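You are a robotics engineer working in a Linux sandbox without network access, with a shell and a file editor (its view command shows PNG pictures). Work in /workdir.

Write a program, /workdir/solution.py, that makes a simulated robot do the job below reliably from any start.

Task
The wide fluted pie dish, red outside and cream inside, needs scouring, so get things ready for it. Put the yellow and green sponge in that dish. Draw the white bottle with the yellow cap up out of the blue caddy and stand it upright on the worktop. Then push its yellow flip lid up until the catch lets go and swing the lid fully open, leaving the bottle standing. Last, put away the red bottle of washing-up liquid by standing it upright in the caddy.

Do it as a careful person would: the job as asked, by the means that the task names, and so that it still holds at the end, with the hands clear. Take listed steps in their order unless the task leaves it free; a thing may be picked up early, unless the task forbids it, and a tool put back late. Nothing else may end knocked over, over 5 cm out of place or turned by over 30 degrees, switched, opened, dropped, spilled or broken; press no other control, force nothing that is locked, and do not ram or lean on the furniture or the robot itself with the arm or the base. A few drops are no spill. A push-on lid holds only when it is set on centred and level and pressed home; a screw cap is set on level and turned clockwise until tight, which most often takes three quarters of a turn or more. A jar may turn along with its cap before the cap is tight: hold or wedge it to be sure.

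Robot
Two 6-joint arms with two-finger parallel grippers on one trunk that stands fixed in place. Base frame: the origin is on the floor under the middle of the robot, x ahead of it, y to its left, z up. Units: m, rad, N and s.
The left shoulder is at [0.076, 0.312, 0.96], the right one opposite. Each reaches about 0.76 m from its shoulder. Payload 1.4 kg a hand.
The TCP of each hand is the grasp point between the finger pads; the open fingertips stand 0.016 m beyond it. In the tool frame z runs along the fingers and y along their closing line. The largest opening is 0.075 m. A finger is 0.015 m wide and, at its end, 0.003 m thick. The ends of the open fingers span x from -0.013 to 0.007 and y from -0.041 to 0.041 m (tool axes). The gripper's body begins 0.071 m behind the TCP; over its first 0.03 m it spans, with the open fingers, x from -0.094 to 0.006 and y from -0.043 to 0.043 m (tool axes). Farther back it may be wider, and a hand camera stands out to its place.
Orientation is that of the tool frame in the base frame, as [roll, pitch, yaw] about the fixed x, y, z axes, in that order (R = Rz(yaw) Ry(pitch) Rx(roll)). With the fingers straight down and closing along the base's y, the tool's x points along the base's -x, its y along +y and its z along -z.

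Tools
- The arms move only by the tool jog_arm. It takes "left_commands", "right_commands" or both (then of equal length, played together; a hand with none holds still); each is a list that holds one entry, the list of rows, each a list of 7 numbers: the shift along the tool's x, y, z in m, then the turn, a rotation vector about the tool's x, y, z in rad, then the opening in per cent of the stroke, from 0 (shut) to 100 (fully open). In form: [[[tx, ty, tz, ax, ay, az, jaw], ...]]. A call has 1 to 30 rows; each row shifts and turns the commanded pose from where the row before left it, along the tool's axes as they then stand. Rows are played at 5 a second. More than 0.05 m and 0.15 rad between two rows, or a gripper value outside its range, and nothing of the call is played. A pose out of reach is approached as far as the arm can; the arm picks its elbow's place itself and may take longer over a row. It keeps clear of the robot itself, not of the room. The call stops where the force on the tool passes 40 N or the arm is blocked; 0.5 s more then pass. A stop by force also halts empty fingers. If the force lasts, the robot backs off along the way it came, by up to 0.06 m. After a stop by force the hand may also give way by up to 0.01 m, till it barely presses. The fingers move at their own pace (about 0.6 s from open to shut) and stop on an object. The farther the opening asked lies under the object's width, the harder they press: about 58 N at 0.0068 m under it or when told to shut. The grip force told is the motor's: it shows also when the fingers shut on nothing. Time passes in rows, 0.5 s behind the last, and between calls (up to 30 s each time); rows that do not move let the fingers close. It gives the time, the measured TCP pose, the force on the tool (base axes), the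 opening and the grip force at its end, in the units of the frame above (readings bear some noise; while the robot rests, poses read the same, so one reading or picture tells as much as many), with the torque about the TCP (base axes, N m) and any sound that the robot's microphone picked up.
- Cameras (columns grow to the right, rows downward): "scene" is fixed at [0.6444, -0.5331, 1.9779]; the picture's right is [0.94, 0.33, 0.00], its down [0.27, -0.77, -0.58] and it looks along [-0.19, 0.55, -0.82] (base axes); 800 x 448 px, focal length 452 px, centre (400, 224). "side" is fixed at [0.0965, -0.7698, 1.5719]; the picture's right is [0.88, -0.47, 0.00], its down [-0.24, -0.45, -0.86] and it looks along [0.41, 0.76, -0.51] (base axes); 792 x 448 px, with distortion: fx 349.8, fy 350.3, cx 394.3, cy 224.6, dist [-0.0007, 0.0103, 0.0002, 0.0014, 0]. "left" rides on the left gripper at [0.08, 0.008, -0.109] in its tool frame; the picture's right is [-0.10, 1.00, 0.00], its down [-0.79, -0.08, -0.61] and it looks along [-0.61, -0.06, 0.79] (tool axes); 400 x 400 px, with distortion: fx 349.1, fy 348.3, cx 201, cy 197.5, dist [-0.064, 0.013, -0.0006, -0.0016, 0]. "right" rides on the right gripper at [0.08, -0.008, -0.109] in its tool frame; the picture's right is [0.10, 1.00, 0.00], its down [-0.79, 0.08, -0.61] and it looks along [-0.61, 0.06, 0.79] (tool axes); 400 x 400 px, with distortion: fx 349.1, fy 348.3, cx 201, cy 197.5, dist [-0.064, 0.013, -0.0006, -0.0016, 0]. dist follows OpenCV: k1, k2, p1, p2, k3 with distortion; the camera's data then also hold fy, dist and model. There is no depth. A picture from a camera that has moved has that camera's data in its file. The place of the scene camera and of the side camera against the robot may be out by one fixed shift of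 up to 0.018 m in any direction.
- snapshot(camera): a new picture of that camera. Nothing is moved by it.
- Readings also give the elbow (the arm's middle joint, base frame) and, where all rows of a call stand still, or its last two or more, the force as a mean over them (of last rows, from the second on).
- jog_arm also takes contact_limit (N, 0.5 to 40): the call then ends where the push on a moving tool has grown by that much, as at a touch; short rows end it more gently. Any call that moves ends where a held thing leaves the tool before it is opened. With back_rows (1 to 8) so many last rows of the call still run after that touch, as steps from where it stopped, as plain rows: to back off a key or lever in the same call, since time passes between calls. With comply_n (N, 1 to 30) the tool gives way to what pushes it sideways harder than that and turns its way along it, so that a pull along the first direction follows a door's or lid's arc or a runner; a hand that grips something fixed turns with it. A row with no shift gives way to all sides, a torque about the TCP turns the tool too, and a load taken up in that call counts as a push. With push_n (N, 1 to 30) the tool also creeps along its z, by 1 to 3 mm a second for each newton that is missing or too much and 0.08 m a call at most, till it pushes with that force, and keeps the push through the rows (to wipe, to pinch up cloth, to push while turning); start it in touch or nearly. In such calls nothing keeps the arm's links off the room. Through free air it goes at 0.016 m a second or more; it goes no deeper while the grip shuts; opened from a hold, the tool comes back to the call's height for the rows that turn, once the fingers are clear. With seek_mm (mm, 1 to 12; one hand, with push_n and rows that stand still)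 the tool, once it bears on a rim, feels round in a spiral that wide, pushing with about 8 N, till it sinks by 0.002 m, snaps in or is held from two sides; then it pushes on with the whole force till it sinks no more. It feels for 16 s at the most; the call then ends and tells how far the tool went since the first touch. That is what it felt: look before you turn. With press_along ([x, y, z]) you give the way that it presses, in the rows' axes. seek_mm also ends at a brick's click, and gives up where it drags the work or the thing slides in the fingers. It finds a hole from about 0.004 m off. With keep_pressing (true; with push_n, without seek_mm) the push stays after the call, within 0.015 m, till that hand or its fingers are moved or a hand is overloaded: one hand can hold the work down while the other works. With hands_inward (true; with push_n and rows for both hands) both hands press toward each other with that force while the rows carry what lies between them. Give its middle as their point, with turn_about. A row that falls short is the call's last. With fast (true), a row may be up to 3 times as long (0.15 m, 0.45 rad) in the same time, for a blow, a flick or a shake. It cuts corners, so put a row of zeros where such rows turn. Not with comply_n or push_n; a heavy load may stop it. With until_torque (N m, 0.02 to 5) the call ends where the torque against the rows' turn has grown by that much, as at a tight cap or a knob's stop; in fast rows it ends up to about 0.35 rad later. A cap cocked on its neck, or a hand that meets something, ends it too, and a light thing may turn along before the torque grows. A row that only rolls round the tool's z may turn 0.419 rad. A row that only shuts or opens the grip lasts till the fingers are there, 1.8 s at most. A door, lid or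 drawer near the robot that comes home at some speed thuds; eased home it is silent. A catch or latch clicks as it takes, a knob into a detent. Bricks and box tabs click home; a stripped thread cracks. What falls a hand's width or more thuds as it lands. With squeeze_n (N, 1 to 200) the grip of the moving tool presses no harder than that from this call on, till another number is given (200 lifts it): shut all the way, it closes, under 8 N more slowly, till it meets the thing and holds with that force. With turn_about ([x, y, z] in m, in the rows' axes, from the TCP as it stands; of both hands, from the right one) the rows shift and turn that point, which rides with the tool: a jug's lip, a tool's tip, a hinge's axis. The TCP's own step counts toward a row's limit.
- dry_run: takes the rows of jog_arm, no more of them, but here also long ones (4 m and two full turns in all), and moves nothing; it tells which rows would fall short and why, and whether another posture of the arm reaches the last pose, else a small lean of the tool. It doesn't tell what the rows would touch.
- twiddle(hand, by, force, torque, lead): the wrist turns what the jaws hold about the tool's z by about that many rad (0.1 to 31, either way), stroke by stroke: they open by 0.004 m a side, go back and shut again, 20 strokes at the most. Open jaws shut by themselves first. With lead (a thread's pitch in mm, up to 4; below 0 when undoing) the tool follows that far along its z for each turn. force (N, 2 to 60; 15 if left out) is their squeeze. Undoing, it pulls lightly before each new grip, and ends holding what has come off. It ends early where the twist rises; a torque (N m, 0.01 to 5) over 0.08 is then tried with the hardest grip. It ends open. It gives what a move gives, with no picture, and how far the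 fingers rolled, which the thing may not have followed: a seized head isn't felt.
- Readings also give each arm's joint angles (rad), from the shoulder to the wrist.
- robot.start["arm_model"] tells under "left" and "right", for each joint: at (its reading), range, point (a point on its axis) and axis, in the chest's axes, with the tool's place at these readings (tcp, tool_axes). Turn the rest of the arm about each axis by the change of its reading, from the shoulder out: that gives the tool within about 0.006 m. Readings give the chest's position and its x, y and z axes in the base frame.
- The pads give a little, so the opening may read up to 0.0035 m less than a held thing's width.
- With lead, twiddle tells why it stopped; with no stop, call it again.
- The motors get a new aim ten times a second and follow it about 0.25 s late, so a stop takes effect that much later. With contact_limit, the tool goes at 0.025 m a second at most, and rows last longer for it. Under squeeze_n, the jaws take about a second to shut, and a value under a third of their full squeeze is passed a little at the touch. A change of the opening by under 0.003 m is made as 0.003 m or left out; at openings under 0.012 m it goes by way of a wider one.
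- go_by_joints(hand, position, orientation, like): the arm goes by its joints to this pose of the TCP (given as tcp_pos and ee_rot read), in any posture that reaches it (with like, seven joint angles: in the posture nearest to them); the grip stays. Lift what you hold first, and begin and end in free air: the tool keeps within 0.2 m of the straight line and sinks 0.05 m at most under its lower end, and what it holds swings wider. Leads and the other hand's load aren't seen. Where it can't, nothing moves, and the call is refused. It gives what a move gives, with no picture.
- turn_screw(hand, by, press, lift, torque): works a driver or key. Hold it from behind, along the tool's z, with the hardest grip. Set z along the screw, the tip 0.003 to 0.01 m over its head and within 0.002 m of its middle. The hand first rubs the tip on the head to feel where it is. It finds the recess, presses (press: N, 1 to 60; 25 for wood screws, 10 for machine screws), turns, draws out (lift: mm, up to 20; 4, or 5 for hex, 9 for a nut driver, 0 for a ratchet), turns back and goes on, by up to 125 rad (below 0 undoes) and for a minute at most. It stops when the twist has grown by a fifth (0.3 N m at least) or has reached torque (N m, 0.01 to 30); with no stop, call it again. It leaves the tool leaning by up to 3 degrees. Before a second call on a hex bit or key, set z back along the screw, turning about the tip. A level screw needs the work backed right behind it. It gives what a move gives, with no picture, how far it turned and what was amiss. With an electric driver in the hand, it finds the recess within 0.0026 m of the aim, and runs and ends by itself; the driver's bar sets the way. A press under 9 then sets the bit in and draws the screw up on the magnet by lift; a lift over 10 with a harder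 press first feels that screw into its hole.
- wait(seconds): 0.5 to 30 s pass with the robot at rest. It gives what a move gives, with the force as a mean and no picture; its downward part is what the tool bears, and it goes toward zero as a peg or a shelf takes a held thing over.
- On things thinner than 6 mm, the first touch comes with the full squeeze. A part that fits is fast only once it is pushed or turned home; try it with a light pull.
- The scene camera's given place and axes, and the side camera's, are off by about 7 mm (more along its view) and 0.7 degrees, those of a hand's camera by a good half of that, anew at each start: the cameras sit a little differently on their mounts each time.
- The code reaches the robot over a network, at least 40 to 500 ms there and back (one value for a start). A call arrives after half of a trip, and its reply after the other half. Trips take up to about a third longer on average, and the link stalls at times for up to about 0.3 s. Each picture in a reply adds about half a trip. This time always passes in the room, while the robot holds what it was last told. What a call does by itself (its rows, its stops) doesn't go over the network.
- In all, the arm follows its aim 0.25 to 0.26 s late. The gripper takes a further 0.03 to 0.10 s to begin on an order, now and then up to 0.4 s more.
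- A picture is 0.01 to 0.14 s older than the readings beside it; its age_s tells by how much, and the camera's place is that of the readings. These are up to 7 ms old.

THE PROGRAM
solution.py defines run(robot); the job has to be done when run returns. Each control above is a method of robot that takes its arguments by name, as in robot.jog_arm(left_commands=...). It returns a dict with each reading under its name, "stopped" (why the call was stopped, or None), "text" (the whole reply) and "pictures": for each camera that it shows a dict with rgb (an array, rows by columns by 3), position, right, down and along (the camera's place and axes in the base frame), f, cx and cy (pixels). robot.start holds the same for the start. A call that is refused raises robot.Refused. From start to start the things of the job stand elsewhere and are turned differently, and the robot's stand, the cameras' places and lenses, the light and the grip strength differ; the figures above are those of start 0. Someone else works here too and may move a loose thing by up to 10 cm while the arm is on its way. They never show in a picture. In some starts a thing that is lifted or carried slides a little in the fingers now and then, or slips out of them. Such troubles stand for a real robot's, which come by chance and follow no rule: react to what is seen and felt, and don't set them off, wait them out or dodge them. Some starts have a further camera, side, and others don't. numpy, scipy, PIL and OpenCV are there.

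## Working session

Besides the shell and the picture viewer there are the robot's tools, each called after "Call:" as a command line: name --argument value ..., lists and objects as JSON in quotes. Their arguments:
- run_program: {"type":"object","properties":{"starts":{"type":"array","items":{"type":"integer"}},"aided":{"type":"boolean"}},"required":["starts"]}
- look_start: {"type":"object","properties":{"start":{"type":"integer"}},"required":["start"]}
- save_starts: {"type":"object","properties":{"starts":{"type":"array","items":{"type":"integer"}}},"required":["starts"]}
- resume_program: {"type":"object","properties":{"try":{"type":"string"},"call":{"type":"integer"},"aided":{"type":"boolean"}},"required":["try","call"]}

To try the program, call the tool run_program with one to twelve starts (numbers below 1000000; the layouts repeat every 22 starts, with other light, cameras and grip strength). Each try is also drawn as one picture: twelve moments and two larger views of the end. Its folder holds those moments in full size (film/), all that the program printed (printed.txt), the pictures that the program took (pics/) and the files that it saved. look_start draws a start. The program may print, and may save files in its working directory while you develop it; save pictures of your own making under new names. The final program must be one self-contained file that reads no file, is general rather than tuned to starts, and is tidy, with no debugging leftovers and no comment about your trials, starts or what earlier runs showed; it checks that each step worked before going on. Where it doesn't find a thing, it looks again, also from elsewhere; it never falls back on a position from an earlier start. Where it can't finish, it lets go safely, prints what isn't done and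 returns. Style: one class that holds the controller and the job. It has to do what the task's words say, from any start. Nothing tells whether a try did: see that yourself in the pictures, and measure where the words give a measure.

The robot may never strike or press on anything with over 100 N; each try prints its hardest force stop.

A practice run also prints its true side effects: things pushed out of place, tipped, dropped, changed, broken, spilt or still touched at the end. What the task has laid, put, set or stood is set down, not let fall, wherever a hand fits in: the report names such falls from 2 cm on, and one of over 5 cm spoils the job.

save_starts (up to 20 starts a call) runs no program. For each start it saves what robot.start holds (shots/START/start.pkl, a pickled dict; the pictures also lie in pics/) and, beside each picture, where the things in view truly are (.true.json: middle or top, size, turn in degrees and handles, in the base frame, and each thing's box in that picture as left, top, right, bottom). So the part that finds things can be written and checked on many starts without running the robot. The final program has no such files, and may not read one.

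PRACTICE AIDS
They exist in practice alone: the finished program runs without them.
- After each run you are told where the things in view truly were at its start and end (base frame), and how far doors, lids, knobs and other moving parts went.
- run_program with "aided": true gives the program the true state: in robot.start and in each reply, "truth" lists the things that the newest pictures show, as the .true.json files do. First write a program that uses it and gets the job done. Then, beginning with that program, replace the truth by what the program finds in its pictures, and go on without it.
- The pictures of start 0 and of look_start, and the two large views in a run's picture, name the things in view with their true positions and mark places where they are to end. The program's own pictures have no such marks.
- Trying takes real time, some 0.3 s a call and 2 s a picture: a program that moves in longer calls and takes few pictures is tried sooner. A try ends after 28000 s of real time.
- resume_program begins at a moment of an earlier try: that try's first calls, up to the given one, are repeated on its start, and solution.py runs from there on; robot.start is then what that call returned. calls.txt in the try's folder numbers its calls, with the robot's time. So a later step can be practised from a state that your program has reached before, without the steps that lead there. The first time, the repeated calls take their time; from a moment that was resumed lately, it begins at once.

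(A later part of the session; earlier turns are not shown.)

Call:
run_program --starts '[1003,2511,7042,13577,24680,48213,90001,135792,424243,777777,987654]'

```text
start 1003: the program ran to its end; ended at 364 s after 147 calls; force stops 0; side effects: none; picture: runs/069_start1003/film.png
truly, at the start (base frame, m): sponge middle [0.485, -0.076, 0.939]; pie dish middle [0.698, -0.294, 0.945], turned 81.0 degrees; cream cleaner middle [0.541, 0.107, 1.03], turned -90.0 degrees; main worktop top [0.74, -0.16, 0.923], turned -90.0 degrees; cream cleaner flip lid middle [0.541, 0.107, 1.137], turned to -0.0 degrees (shut 0.0, open 150.0); washing-up liquid middle [0.461, -0.272, 1.035], turned -152.0 degrees; carry caddy middle [0.6, 0.197, 1.028], turned -90.0 degrees; cutlery drawer middle [0.575, 0.399, 0.718], slid to 0.0 (shut 0.0, open 0.42); grey-blue bowl middle [0.55, -0.593, 0.965], turned -90.0 degrees
truly, at the end (base frame, m): sponge middle [0.72, -0.302, 0.946]; pie dish middle [0.698, -0.294, 0.945], turned 81.0 degrees; cream cleaner middle [0.459, -0.099, 1.026], turned -70.0 degrees; main worktop top [0.74, -0.16, 0.923], turned -90.0 degrees; cream cleaner flip lid middle [0.496, -0.086, 1.137], turned to 150.0 degrees (shut 0.0, open 150.0); washing-up liquid middle [0.535, 0.094, 1.039], turned -150.0 degrees; carry caddy middle [0.6, 0.197, 1.028], turned -90.0 degrees; grey-blue bowl middle [0.55, -0.593, 0.965], turned -90.0 degrees
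truly, parts that move: cream cleaner flip lid turns from 0 (shut) to 150 (open) degrees: -0 at the start, -0 to 150 on the way, 150 at the end; cutlery drawer slides from 0 (shut) to 420 (open) mm: 0 at the start, 0 to 0 on the way, 0 at the end; front lid clip turns from 0 (shut) to 90 (open) degrees: 0 at the start, 0 to 0 on the way, 0 at the end; right lid clip turns from 0 (shut) to 90 (open) degrees: 0 at the start, 0 to 0 on the way, 0 at the end; left lid clip turns from 0 (shut) to 90 (open) degrees: 0 at the start, 0 to 0 on the way, 0 at the end; back lid clip turns from 0 (shut) to 90 (open) degrees: 0 at the start, 0 to 0 on the way, 0 at the end
Next: put the sponge in the dish
Next: put the sponge in the dish
Next: stand the white bottle on the worktop
Next: open the flip lid
Next: stand the red bottle in the caddy
The job is done.

start 2511: the program ran to its end; ended at 328 s after 139 calls; force stops 0; side effects: none; picture: runs/069_start2511/film.png
truly, at the start (base frame, m): sponge middle [0.437, -0.038, 0.939]; pie dish middle [0.704, -0.153, 0.945], turned -156.0 degrees; cream cleaner middle [0.541, 0.226, 1.03], turned -90.0 degrees; main worktop top [0.74, -0.06, 0.923], turned -90.0 degrees; cream cleaner flip lid middle [0.541, 0.226, 1.137], turned to -0.0 degrees (shut 0.0, open 150.0); washing-up liquid middle [0.405, -0.201, 1.035], turned 142.0 degrees; carry caddy middle [0.6, 0.316, 1.028], turned -90.0 degrees; grey-blue bowl middle [0.55, -0.474, 0.965], turned -90.0 degrees; cutlery drawer middle [0.575, 0.499, 0.718], slid to 0.0 (shut 0.0, open 0.42); kitchen scale tare button middle [0.689, -0.519, 0.942], slid to -0.0 (shut 0.0, open 0.002)
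truly, at the end (base frame, m): sponge middle [0.715, -0.15, 0.946]; pie dish middle [0.704, -0.153, 0.945], turned -156.0 degrees; cream cleaner middle [0.424, -0.095, 1.026], turned -83.0 degrees; main worktop top [0.74, -0.06, 0.923], turned -90.0 degrees; cream cleaner flip lid middle [0.463, -0.09, 1.137], turned to 150.0 degrees (shut 0.0, open 150.0); washing-up liquid middle [0.539, 0.322, 1.039], turned -118.0 degrees; carry caddy middle [0.6, 0.316, 1.028], turned -90.0 degrees; grey-blue bowl middle [0.55, -0.474, 0.965], turned -90.0 degrees
truly, parts that move: cream cleaner flip lid turns from 0 (shut) to 150 (open) degrees: -0 at the start, -0 to 150 on the way, 150 at the end; cutlery drawer slides from 0 (shut) to 420 (open) mm: 0 at the start, 0 to 0 on the way, 0 at the end; kitchen scale tare button slides from 0 (shut) to 2 (open) mm: -0 at the start, -0 to -0 on the way, -0 at the end; front lid clip turns from 0 (shut) to 90 (open) degrees: 0 at the start, 0 to 0 on the way, 0 at the end; left lid clip turns from 0 (shut) to 90 (open) degrees: 0 at the start, 0 to 0 on the way, 0 at the end; right lid clip turns from 0 (shut) to 90 (open) degrees: 0 at the start, 0 to 0 on the way, 0 at the end; back lid clip turns from 0 (shut) to 90 (open) degrees: 0 at the start, 0 to 0 on the way, 0 at the end
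Next: put the sponge in the dish
Next: put the sponge in the dish
Next: stand the white bottle on the worktop
Next: open the flip lid
Next: stand the red bottle in the caddy
The job is done.

start 7042: the program ran to its end; ended at 333 s after 141 calls; force stops 0; side effects: none; picture: runs/069_start7042/film.png
truly, at the start (base frame, m): sponge middle [0.43, -0.088, 0.939]; pie dish middle [0.673, -0.19, 0.945], turned -123.0 degrees; cream cleaner middle [0.541, 0.098, 1.03], turned -90.0 degrees; main worktop top [0.74, -0.16, 0.923], turned -90.0 degrees; cream cleaner flip lid middle [0.541, 0.098, 1.137], turned to -0.0 degrees (shut 0.0, open 150.0); washing-up liquid middle [0.418, -0.248, 1.035], turned -22.0 degrees; carry caddy middle [0.6, 0.188, 1.028], turned -90.0 degrees; cutlery drawer middle [0.575, 0.399, 0.718], slid to 0.0 (shut 0.0, open 0.42); grey-blue bowl middle [0.55, -0.602, 0.965], turned -90.0 degrees
truly, at the end (base frame, m): sponge middle [0.653, -0.17, 0.946]; pie dish middle [0.673, -0.19, 0.945], turned -123.0 degrees; cream cleaner middle [0.44, -0.096, 1.026], turned -63.0 degrees; main worktop top [0.74, -0.16, 0.923], turned -90.0 degrees; cream cleaner flip lid middle [0.475, -0.078, 1.137], turned to 150.0 degrees (shut 0.0, open 150.0); washing-up liquid middle [0.526, 0.108, 1.039], turned 36.0 degrees; carry caddy middle [0.6, 0.188, 1.028], turned -90.0 degrees
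truly, parts that move: cream cleaner flip lid turns from 0 (shut) to 150 (open) degrees: -0 at the start, -0 to 150 on the way, 150 at the end; cutlery drawer slides from 0 (shut) to 420 (open) mm: 0 at the start, 0 to 0 on the way, 0 at the end; front lid clip turns from 0 (shut) to 90 (open) degrees: 0 at the start, 0 to 0 on the way, 0 at the end; right lid clip turns from 0 (shut) to 90 (open) degrees: 0 at the start, 0 to 0 on the way, 0 at the end; left lid clip turns from 0 (shut) to 90 (open) degrees: 0 at the start, 0 to 0 on the way, 0 at the end; back lid clip turns from 0 (shut) to 90 (open) degrees: 0 at the start, 0 to 0 on the way, 0 at the end
Next: put the sponge in the dish
Next: put the sponge in the dish
Next: stand the white bottle on the worktop
Next: open the flip lid
Next: stand the red bottle in the caddy
The job is done.

start 13577: the program ran to its end; ended at 336 s after 144 calls; force stops 0; side effects: none; picture: runs/069_start13577/film.png
truly, at the start (base frame, m): sponge middle [0.437, -0.038, 0.939]; pie dish middle [0.704, -0.153, 0.945], turned -156.0 degrees; cream cleaner middle [0.541, 0.226, 1.03], turned -90.0 degrees; main worktop top [0.74, -0.06, 0.923], turned -90.0 degrees; cream cleaner flip lid middle [0.541, 0.226, 1.137], turned to -0.0 degrees (shut 0.0, open 150.0); washing-up liquid middle [0.405, -0.201, 1.035], turned 142.0 degrees; carry caddy middle [0.6, 0.316, 1.028], turned -90.0 degrees; grey-blue bowl middle [0.55, -0.474, 0.965], turned -90.0 degrees; cutlery drawer middle [0.575, 0.499, 0.718], slid to 0.0 (shut 0.0, open 0.42)
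truly, at the end (base frame, m): sponge middle [0.704, -0.146, 0.946]; pie dish middle [0.704, -0.153, 0.945], turned -156.0 degrees; cream cleaner middle [0.43, -0.096, 1.026], turned -81.0 degrees; main worktop top [0.74, -0.06, 0.923], turned -90.0 degrees; cream cleaner flip lid middle [0.469, -0.09, 1.137], turned to 150.0 degrees (shut 0.0, open 150.0); washing-up liquid middle [0.541, 0.312, 1.039], turned -129.0 degrees; carry caddy middle [0.6, 0.316, 1.028], turned -90.0 degrees; grey-blue bowl middle [0.55, -0.474, 0.965], turned -90.0 degrees
truly, parts that move: cream cleaner flip lid turns from 0 (shut) to 150 (open) degrees: -0 at the start, -0 to 150 on the way, 150 at the end; cutlery drawer slides from 0 (shut) to 420 (open) mm: 0 at the start, 0 to 0 on the way, 0 at the end; front lid clip turns from 0 (shut) to 90 (open) degrees: 0 at the start, 0 to 0 on the way, 0 at the end; left lid clip turns from 0 (shut) to 90 (open) degrees: 0 at the start, 0 to 0 on the way, 0 at the end; right lid clip turns from 0 (shut) to 90 (open) degrees: 0 at the start, 0 to 0 on the way, 0 at the end; back lid clip turns from 0 (shut) to 90 (open) degrees: 0 at the start, 0 to 0 on the way, 0 at the end
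Next: put the sponge in the dish
Next: put the sponge in the dish
Next: stand the white bottle on the worktop
Next: open the flip lid
Next: stand the red bottle in the caddy
The job is done.

start 24680: the program ran to its end; ended at 360 s after 145 calls; force stops 0; side effects: none; picture: runs/069_start24680/film.png
truly, at the start (base frame, m): sponge middle [0.421, -0.024, 0.939]; pie dish middle [0.682, -0.205, 0.945], turned 90.0 degrees; cream cleaner middle [0.541, 0.204, 1.03], turned -90.0 degrees; main worktop top [0.74, -0.06, 0.923], turned -90.0 degrees; cream cleaner flip lid middle [0.541, 0.204, 1.137], turned to -0.0 degrees (shut 0.0, open 150.0); washing-up liquid middle [0.416, -0.158, 1.035], turned -121.0 degrees; carry caddy middle [0.6, 0.294, 1.028], turned -90.0 degrees; grey-blue bowl middle [0.55, -0.496, 0.965], turned -90.0 degrees; cutlery drawer middle [0.575, 0.499, 0.718], slid to 0.0 (shut 0.0, open 0.42)
truly, at the end (base frame, m): sponge middle [0.656, -0.2, 0.946]; pie dish middle [0.682, -0.205, 0.945], turned 90.0 degrees; cream cleaner middle [0.439, -0.123, 1.026], turned -80.0 degrees; main worktop top [0.74, -0.06, 0.923], turned -90.0 degrees; cream cleaner flip lid middle [0.478, -0.116, 1.137], turned to 150.0 degrees (shut 0.0, open 150.0); washing-up liquid middle [0.538, 0.297, 1.039], turned -71.0 degrees; carry caddy middle [0.6, 0.294, 1.028], turned -90.0 degrees; grey-blue bowl middle [0.55, -0.496, 0.965], turned -90.0 degrees
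truly, parts that move: cream cleaner flip lid turns from 0 (shut) to 150 (open) degrees: -0 at the start, -0 to 150 on the way, 150 at the end; cutlery drawer slides from 0 (shut) to 420 (open) mm: 0 at the start, 0 to 0 on the way, 0 at the end; front lid clip turns from 0 (shut) to 90 (open) degrees: 0 at the start, 0 to 0 on the way, 0 at the end; right lid clip turns from 0 (shut) to 90 (open) degrees: 0 at the start, 0 to 0 on the way, 0 at the end; kitchen scale tare button slides from 0 (shut) to 2 (open) mm: -0 at the start, -0 to -0 on the way, -0 at the end
Next: put the sponge in the dish
Next: put the sponge in the dish
Next: stand the white bottle on the worktop
Next: open the flip lid
Next: stand the red bottle in the caddy
The job is done.

start 48213: the program ran to its end; ended at 314 s after 120 calls; force stops 0; side effects: none; picture: runs/069_start48213/film.png
truly, at the start (base frame, m): sponge middle [0.487, -0.106, 0.939]; pie dish middle [0.704, -0.288, 0.945], turned -80.0 degrees; cream cleaner middle [0.541, 0.085, 1.03], turned -90.0 degrees; main worktop top [0.74, -0.26, 0.923], turned -90.0 degrees; cream cleaner flip lid middle [0.541, 0.085, 1.137], turned to -0.0 degrees (shut 0.0, open 150.0); washing-up liquid middle [0.506, -0.329, 1.035], turned -106.0 degrees; carry caddy middle [0.6, 0.175, 1.028], turned -90.0 degrees; cutlery drawer middle [0.575, 0.299, 0.718], slid to 0.0 (shut 0.0, open 0.42); grey-blue bowl middle [0.55, -0.615, 0.965], turned -90.0 degrees; left crockery cupboard door middle [0.409, -0.276, 0.462], turned to 0.0 degrees (shut 0.0, open 100.0)
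truly, at the end (base frame, m): sponge middle [0.698, -0.29, 0.946]; pie dish middle [0.704, -0.288, 0.945], turned -80.0 degrees; cream cleaner middle [0.421, -0.124, 1.026], turned -64.0 degrees; main worktop top [0.74, -0.26, 0.923], turned -90.0 degrees; cream cleaner flip lid middle [0.456, -0.107, 1.137], turned to 150.0 degrees (shut 0.0, open 150.0); washing-up liquid middle [0.535, 0.111, 1.039], turned -78.0 degrees; carry caddy middle [0.6, 0.175, 1.028], turned -90.0 degrees
truly, parts that move: cream cleaner flip lid turns from 0 (shut) to 150 (open) degrees: -0 at the start, -0 to 150 on the way, 150 at the end; cutlery drawer slides from 0 (shut) to 420 (open) mm: 0 at the start, 0 to 0 on the way, 0 at the end; left crockery cupboard door turns from 0 (shut) to 100 (open) degrees: 0 at the start, 0 to 0 on the way, 0 at the end; front lid clip turns from 0 (shut) to 90 (open) degrees: 0 at the start, 0 to 0 on the way, 0 at the end; right lid clip turns from 0 (shut) to 90 (open) degrees: 0 at the start, 0 to 0 on the way, 0 at the end; left lid clip turns from 0 (shut) to 90 (open) degrees: 0 at the start, 0 to 0 on the way, 0 at the end; back lid clip turns from 0 (shut) to 90 (open) degrees: 0 at the start, 0 to 0 on the way, 0 at the end
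Next: put the sponge in the dish
Next: stand the white bottle on the worktop
Next: open the flip lid
Next: stand the red bottle in the caddy
The job is done.

start 90001: the program ran to its end; ended at 285 s after 120 calls; force stops 0; side effects: none; picture: runs/069_start90001/film.png
truly, at the start (base frame, m): sponge middle [0.41, -0.056, 0.939]; pie dish middle [0.653, -0.323, 0.945], turned 85.0 degrees; cream cleaner middle [0.541, 0.094, 1.03], turned -90.0 degrees; main worktop top [0.74, -0.26, 0.923], turned -90.0 degrees; cream cleaner flip lid middle [0.541, 0.094, 1.137], turned to -0.0 degrees (shut 0.0, open 150.0); washing-up liquid middle [0.46, -0.254, 1.035], turned 61.0 degrees; carry caddy middle [0.6, 0.184, 1.028], turned -90.0 degrees; cutlery drawer middle [0.575, 0.299, 0.718], slid to 0.0 (shut 0.0, open 0.42); grey-blue bowl middle [0.55, -0.606, 0.965], turned -90.0 degrees; left crockery cupboard door middle [0.409, -0.276, 0.462], turned to 0.0 degrees (shut 0.0, open 100.0)
truly, at the end (base frame, m): sponge middle [0.649, -0.331, 0.946]; pie dish middle [0.653, -0.323, 0.945], turned 85.0 degrees; cream cleaner middle [0.447, -0.082, 1.026], turned -65.0 degrees; main worktop top [0.74, -0.26, 0.923], turned -90.0 degrees; cream cleaner flip lid middle [0.482, -0.065, 1.137], turned to 150.0 degrees (shut 0.0, open 150.0); washing-up liquid middle [0.529, 0.19, 1.039], turned 102.0 degrees; carry caddy middle [0.6, 0.184, 1.028], turned -90.0 degrees
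truly, parts that move: cream cleaner flip lid turns from 0 (shut) to 150 (open) degrees: -0 at the start, -0 to 150 on the way, 150 at the end; cutlery drawer slides from 0 (shut) to 420 (open) mm: 0 at the start, 0 to 0 on the way, 0 at the end; left crockery cupboard door turns from 0 (shut) to 100 (open) degrees: 0 at the start, 0 to 0 on the way, 0 at the end; front lid clip turns from 0 (shut) to 90 (open) degrees: 0 at the start, 0 to 0 on the way, 0 at the end; right lid clip turns from 0 (shut) to 90 (open) degrees: 0 at the start, 0 to 0 on the way, 0 at the end; left lid clip turns from 0 (shut) to 90 (open) degrees: 0 at the start, 0 to 0 on the way, 0 at the end; back lid clip turns from 0 (shut) to 90 (open) degrees: 0 at the start, 0 to 0 on the way, 0 at the end
Next: put the sponge in the dish
Next: stand the white bottle on the worktop
Next: open the flip lid
Next: stand the red bottle in the caddy
The job is done.

start 135792: the program ran to its end; ended at 390 s after 149 calls; force stops 0; side effects: none; picture: runs/069_start135792/film.png
truly, at the start (base frame, m): sponge middle [0.438, -0.108, 0.939]; pie dish middle [0.666, -0.339, 0.945], turned -97.0 degrees; cream cleaner middle [0.541, 0.075, 1.03], turned -90.0 degrees; cream cleaner flip lid middle [0.541, 0.075, 1.137], turned to -0.0 degrees (shut 0.0, open 150.0); washing-up liquid middle [0.427, -0.231, 1.035], turned 68.0 degrees; carry caddy middle [0.6, 0.165, 1.028], turned -90.0 degrees; cutlery drawer middle [0.575, 0.349, 0.718], slid to 0.0 (shut 0.0, open 0.42); grey-blue bowl middle [0.55, -0.625, 0.965], turned -90.0 degrees
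truly, at the end (base frame, m): sponge middle [0.668, -0.346, 0.946]; pie dish middle [0.666, -0.339, 0.945], turned -97.0 degrees; cream cleaner middle [0.442, -0.129, 1.026], turned -65.0 degrees; cream cleaner flip lid middle [0.477, -0.113, 1.137], turned to 150.0 degrees (shut 0.0, open 150.0); washing-up liquid middle [0.539, 0.118, 1.039], turned 82.0 degrees; carry caddy middle [0.6, 0.165, 1.028], turned -90.0 degrees
truly, parts that move: cream cleaner flip lid turns from 0 (shut) to 150 (open) degrees: -0 at the start, -0 to 150 on the way, 150 at the end; cutlery drawer slides from 0 (shut) to 420 (open) mm: 0 at the start, 0 to 0 on the way, 0 at the end; front lid clip turns from 0 (shut) to 90 (open) degrees: 0 at the start, 0 to 0 on the way, 0 at the end; kitchen scale tare button slides from 0 (shut) to 2 (open) mm: -0 at the start, -0 to -0 on the way, -0 at the end; right lid clip turns from 0 (shut) to 90 (open) degrees: 0 at the start, 0 to 0 on the way, 0 at the end; left lid clip turns from 0 (shut) to 90 (open) degrees: 0 at the start, 0 to 0 on the way, 0 at the end
Next: put the sponge in the dish
Next: stand the white bottle on the worktop
Next: stand the white bottle on the worktop
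Next: open the flip lid
Next: stand the red bottle in the caddy
The job is done.

start 424243: the program ran to its end; ended at 310 s after 121 calls; force stops 0; side effects: none; picture: runs/069_start424243/film.png
truly, at the start (base frame, m): sponge middle [0.443, -0.072, 0.939]; pie dish middle [0.672, -0.285, 0.945], turned -82.0 degrees; cream cleaner middle [0.493, 0.1, 1.03], turned -90.0 degrees; main worktop top [0.74, -0.21, 0.923], turned -90.0 degrees; cream cleaner flip lid middle [0.493, 0.1, 1.137], turned to -0.0 degrees (shut 0.0, open 150.0); washing-up liquid middle [0.449, -0.294, 1.035], turned -122.0 degrees; carry caddy middle [0.552, 0.19, 1.028], turned -90.0 degrees; cutlery drawer middle [0.575, 0.349, 0.718], slid to 0.0 (shut 0.0, open 0.42); grey-blue bowl middle [0.502, -0.6, 0.965], turned -90.0 degrees; left crockery cupboard door middle [0.409, -0.226, 0.462], turned to 0.0 degrees (shut 0.0, open 100.0)
truly, at the end (base frame, m): sponge middle [0.671, -0.269, 0.946]; pie dish middle [0.672, -0.285, 0.945], turned -82.0 degrees; cream cleaner middle [0.428, -0.111, 1.026], turned -51.0 degrees; main worktop top [0.74, -0.21, 0.923], turned -90.0 degrees; cream cleaner flip lid middle [0.458, -0.087, 1.137], turned to 150.0 degrees (shut 0.0, open 150.0); washing-up liquid middle [0.484, 0.137, 1.039], turned -100.0 degrees; carry caddy middle [0.552, 0.19, 1.028], turned -90.0 degrees; grey-blue bowl middle [0.502, -0.6, 0.965], turned -90.0 degrees
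truly, parts that move: cream cleaner flip lid turns from 0 (shut) to 150 (open) degrees: -0 at the start, -0 to 150 on the way, 150 at the end; cutlery drawer slides from 0 (shut) to 420 (open) mm: 0 at the start, 0 to 0 on the way, 0 at the end; left crockery cupboard door turns from 0 (shut) to 100 (open) degrees: 0 at the start, 0 to 0 on the way, 0 at the end; front lid clip turns from 0 (shut) to 90 (open) degrees: 0 at the start, 0 to 0 on the way, 0 at the end; right lid clip turns from 0 (shut) to 90 (open) degrees: 0 at the start, 0 to 0 on the way, 0 at the end; left lid clip turns from 0 (shut) to 90 (open) degrees: 0 at the start, 0 to 0 on the way, 0 at the end; back lid clip turns from 0 (shut) to 90 (open) degrees: 0 at the start, 0 to 0 on the way, 0 at the end
Next: put the sponge in the dish
Trouble: the right camera does not show the sponge where it should be
Next: stand the white bottle on the worktop
Next: open the flip lid
Next: stand the red bottle in the caddy
The job is done.

start 777777: the program ran to its end; ended at 300 s after 123 calls; force stops 0; side effects: none; picture: runs/069_start777777/film.png
truly, at the start (base frame, m): sponge middle [0.487, -0.106, 0.939]; pie dish middle [0.704, -0.288, 0.945], turned -80.0 degrees; cream cleaner middle [0.541, 0.085, 1.03], turned -90.0 degrees; main worktop top [0.74, -0.26, 0.923], turned -90.0 degrees; cream cleaner flip lid middle [0.541, 0.085, 1.137], turned to -0.0 degrees (shut 0.0, open 150.0); washing-up liquid middle [0.506, -0.329, 1.035], turned -106.0 degrees; carry caddy middle [0.6, 0.175, 1.028], turned -90.0 degrees; cutlery drawer middle [0.575, 0.299, 0.718], slid to 0.0 (shut 0.0, open 0.42); grey-blue bowl middle [0.55, -0.615, 0.965], turned -90.0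 degrees; left crockery cupboard door middle [0.409, -0.276, 0.462], turned to 0.0 degrees (shut 0.0, open 100.0)
truly, at the end (base frame, m): sponge middle [0.711, -0.291, 0.946]; pie dish middle [0.704, -0.288, 0.945], turned -80.0 degrees; cream cleaner middle [0.424, -0.11, 1.026], turned -64.0 degrees; main worktop top [0.74, -0.26, 0.923], turned -90.0 degrees; cream cleaner flip lid middle [0.459, -0.093, 1.137], turned to 150.0 degrees (shut 0.0, open 150.0); washing-up liquid middle [0.531, 0.113, 1.039], turned -78.0 degrees; carry caddy middle [0.6, 0.175, 1.028], turned -90.0 degrees
truly, parts that move: cream cleaner flip lid turns from 0 (shut) to 150 (open) degrees: -0 at the start, -0 to 150 on the way, 150 at the end; cutlery drawer slides from 0 (shut) to 420 (open) mm: 0 at the start, 0 to 0 on the way, 0 at the end; left crockery cupboard door turns from 0 (shut) to 100 (open) degrees: 0 at the start, 0 to 0 on the way, 0 at the end; front lid clip turns from 0 (shut) to 90 (open) degrees: 0 at the start, 0 to 0 on the way, 0 at the end; right lid clip turns from 0 (shut) to 90 (open) degrees: 0 at the start, 0 to 0 on the way, 0 at the end; left lid clip turns from 0 (shut) to 90 (open) degrees: 0 at the start, 0 to 0 on the way, 0 at the end; kitchen scale tare button slides from 0 (shut) to 2 (open) mm: -0 at the start, -0 to -0 on the way, -0 at the end; back lid clip turns from 0 (shut) to 90 (open) degrees: 0 at the start, 0 to 0 on the way, 0 at the end
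Next: put the sponge in the dish
Next: stand the white bottle on the worktop
Next: open the flip lid
Next: stand the red bottle in the caddy
The job is done.

start 987654: the program ran to its end; ended at 377 s after 140 calls; force stops 0; side effects: none; picture: runs/069_start987654/film.png
truly, at the start (base frame, m): sponge middle [0.438, -0.108, 0.939]; pie dish middle [0.666, -0.339, 0.945], turned -97.0 degrees; cream cleaner middle [0.541, 0.075, 1.03], turned -90.0 degrees; main worktop top [0.74, -0.21, 0.923], turned -90.0 degrees; cream cleaner flip lid middle [0.541, 0.075, 1.137], turned to -0.0 degrees (shut 0.0, open 150.0); washing-up liquid middle [0.427, -0.231, 1.035], turned 68.0 degrees; carry caddy middle [0.6, 0.165, 1.028], turned -90.0 degrees; cutlery drawer middle [0.575, 0.349, 0.718], slid to 0.0 (shut 0.0, open 0.42); grey-blue bowl middle [0.55, -0.625, 0.965], turned -90.0 degrees
truly, at the end (base frame, m): sponge middle [0.669, -0.349, 0.946]; pie dish middle [0.666, -0.339, 0.945], turned -97.0 degrees; cream cleaner middle [0.443, -0.129, 1.026], turned -65.0 degrees; main worktop top [0.74, -0.21, 0.923], turned -90.0 degrees; cream cleaner flip lid middle [0.479, -0.112, 1.137], turned to 150.0 degrees (shut 0.0, open 150.0); washing-up liquid middle [0.522, 0.116, 1.039], turned 78.0 degrees; carry caddy middle [0.6, 0.165, 1.028], turned -90.0 degrees
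truly, parts that move: cream cleaner flip lid turns from 0 (shut) to 150 (open) degrees: -0 at the start, -0 to 150 on the way, 150 at the end; cutlery drawer slides from 0 (shut) to 420 (open) mm: 0 at the start, 0 to 0 on the way, 0 at the end; front lid clip turns from 0 (shut) to 90 (open) degrees: 0 at the start, 0 to 0 on the way, 0 at the end; right lid clip turns from 0 (shut) to 90 (open) degrees: 0 at the start, 0 to 0 on the way, 0 at the end; left lid clip turns from 0 (shut) to 90 (open) degrees: 0 at the start, 0 to 0 on the way, 0 at the end; back lid clip turns from 0 (shut) to 90 (open) degrees: 0 at the start, 0 to 0 on the way, 0 at the end
Next: put the sponge in the dish
Next: stand the white bottle on the worktop
Next: stand the white bottle on the worktop
Next: open the flip lid
Next: stand the red bottle in the caddy
The job is done.
```

```bash
cd /workdir && ls runs/069_start1003/film | tail -4 && python3 - <<'E'
import glob,cv2,numpy as np
ims=[]
for s in [1003,2511,7042,13577,24680,48213,90001,135792,424243,777777,987654]:
    fs=sorted(glob.glob(f'runs/069_start{s}/film/*.png'))
    im=cv2.imread(f'runs/069_start{s}/film.png')[620:980,0:640]
    f=[x for x in fs if 'scene' in x or True][-1]
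    a=cv2.imread(f)
    a=cv2.resize(a,(560,314)); cv2.putText(a,str(s),(5,20),0,0.7,(0,255,255),2); ims.append(a)
ims.append(np.zeros_like(ims[0]))
cv2.imwrite('view/ends069.png',np.vstack([np.hstack(ims[i:i+3]) for i in range(0,12,3)]))
E
cmp solution.py solution_v67.py && echo same; grep -c Trouble runs/06[789]_start*/printed.txt | grep -v ':0'; grep -h Trouble runs/06[789]_start*/printed.txt | sort | uniq -c
```

```text
08_225s.png
09_280s.png
10_333s.png
11_364s.png
same
runs/067_start171/printed.txt:1
runs/067_start172/printed.txt:3
runs/067_start174/printed.txt:1
runs/067_start175/printed.txt:1
runs/068_start182/printed.txt:1
runs/068_start186/printed.txt:1
runs/068_start189/printed.txt:2
runs/069_start424243/printed.txt:1
      2 Trouble: a pose is out of reach of the left arm
      3 Trouble: the left arm stopped: stopped (left hand): the held thing left the tool; the commanded pose is now the measured one
      1 Trouble: the left camera does not show the sponge where it should be
      1 Trouble: the right arm stopped: stopped (right hand): the held thing left the tool; the commanded pose is now the measured one
      3 Trouble: the right arm stopped: stopped in row 1 (right hand): the held thing left the tool; the commanded pose is now the measured one
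      1 Trouble: the right camera does not show the sponge where it should be
```

View /workdir/view/ends069.png

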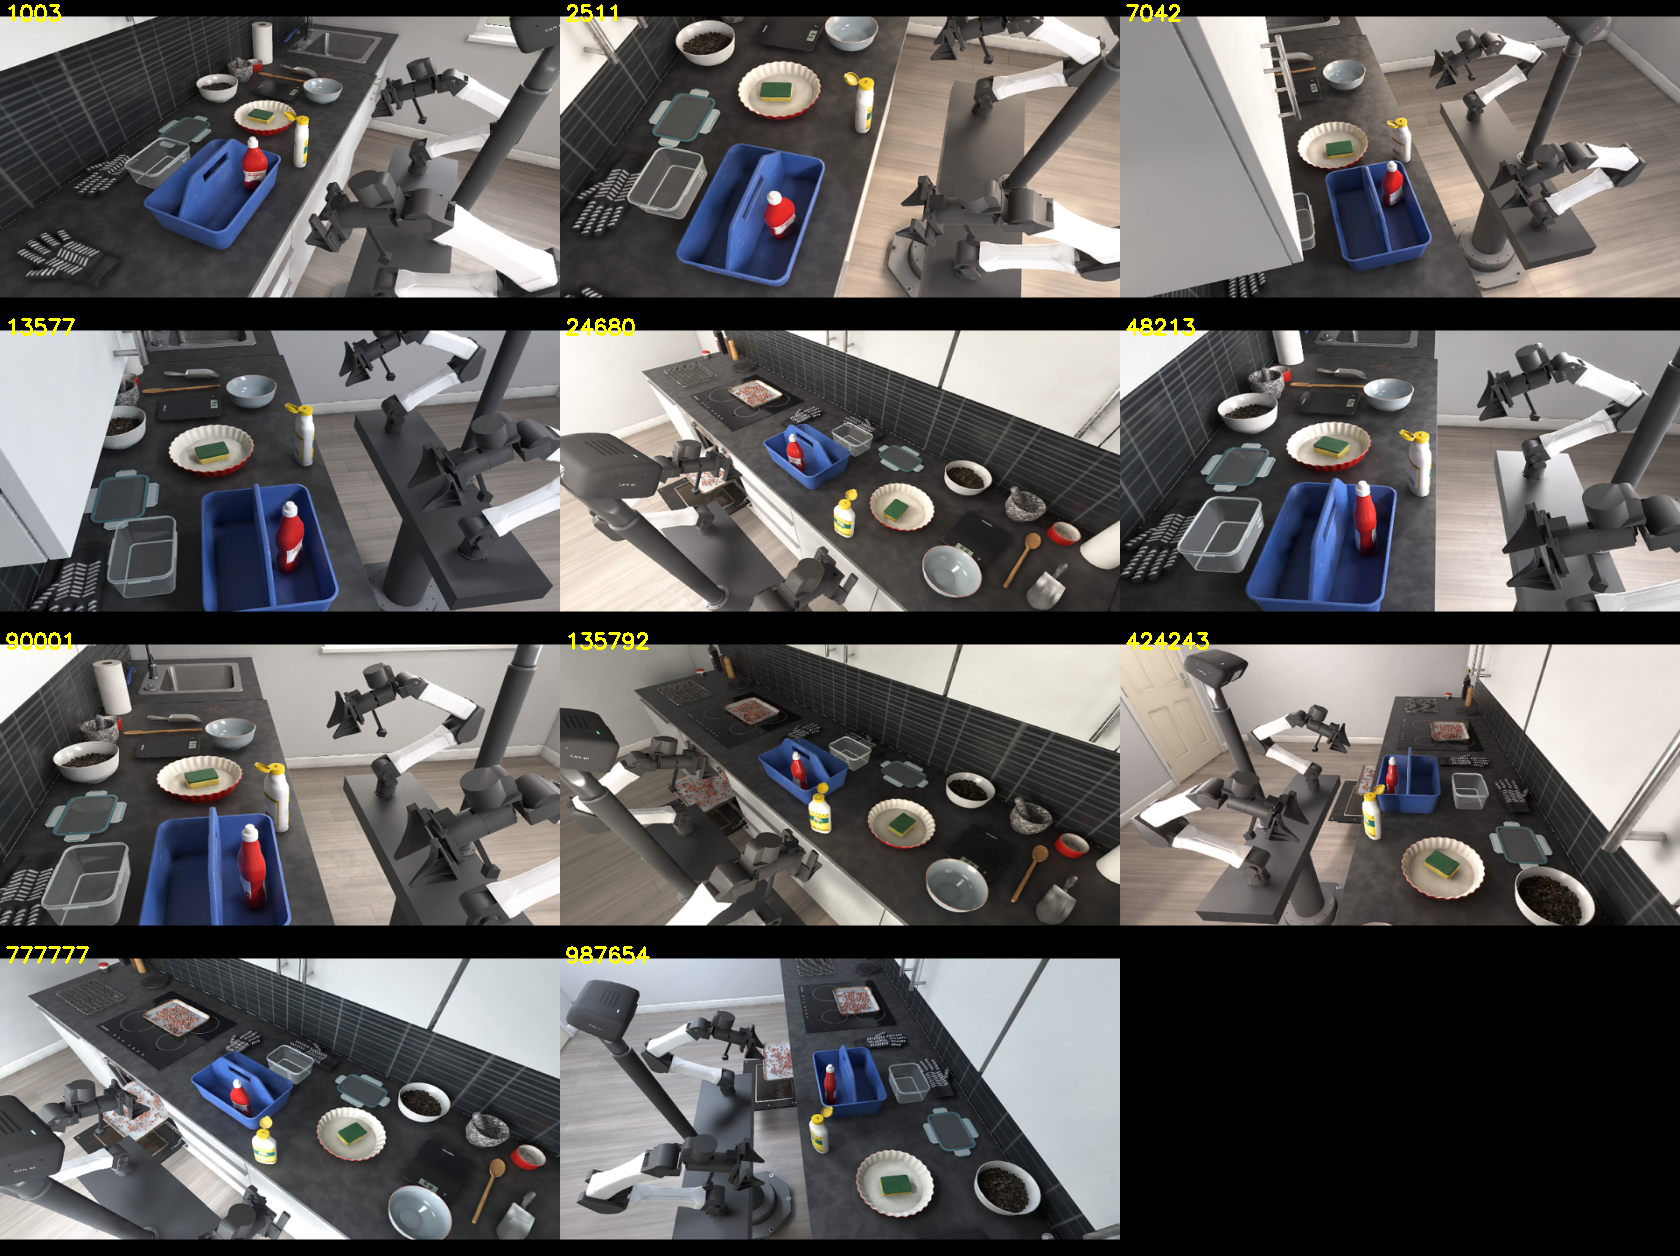

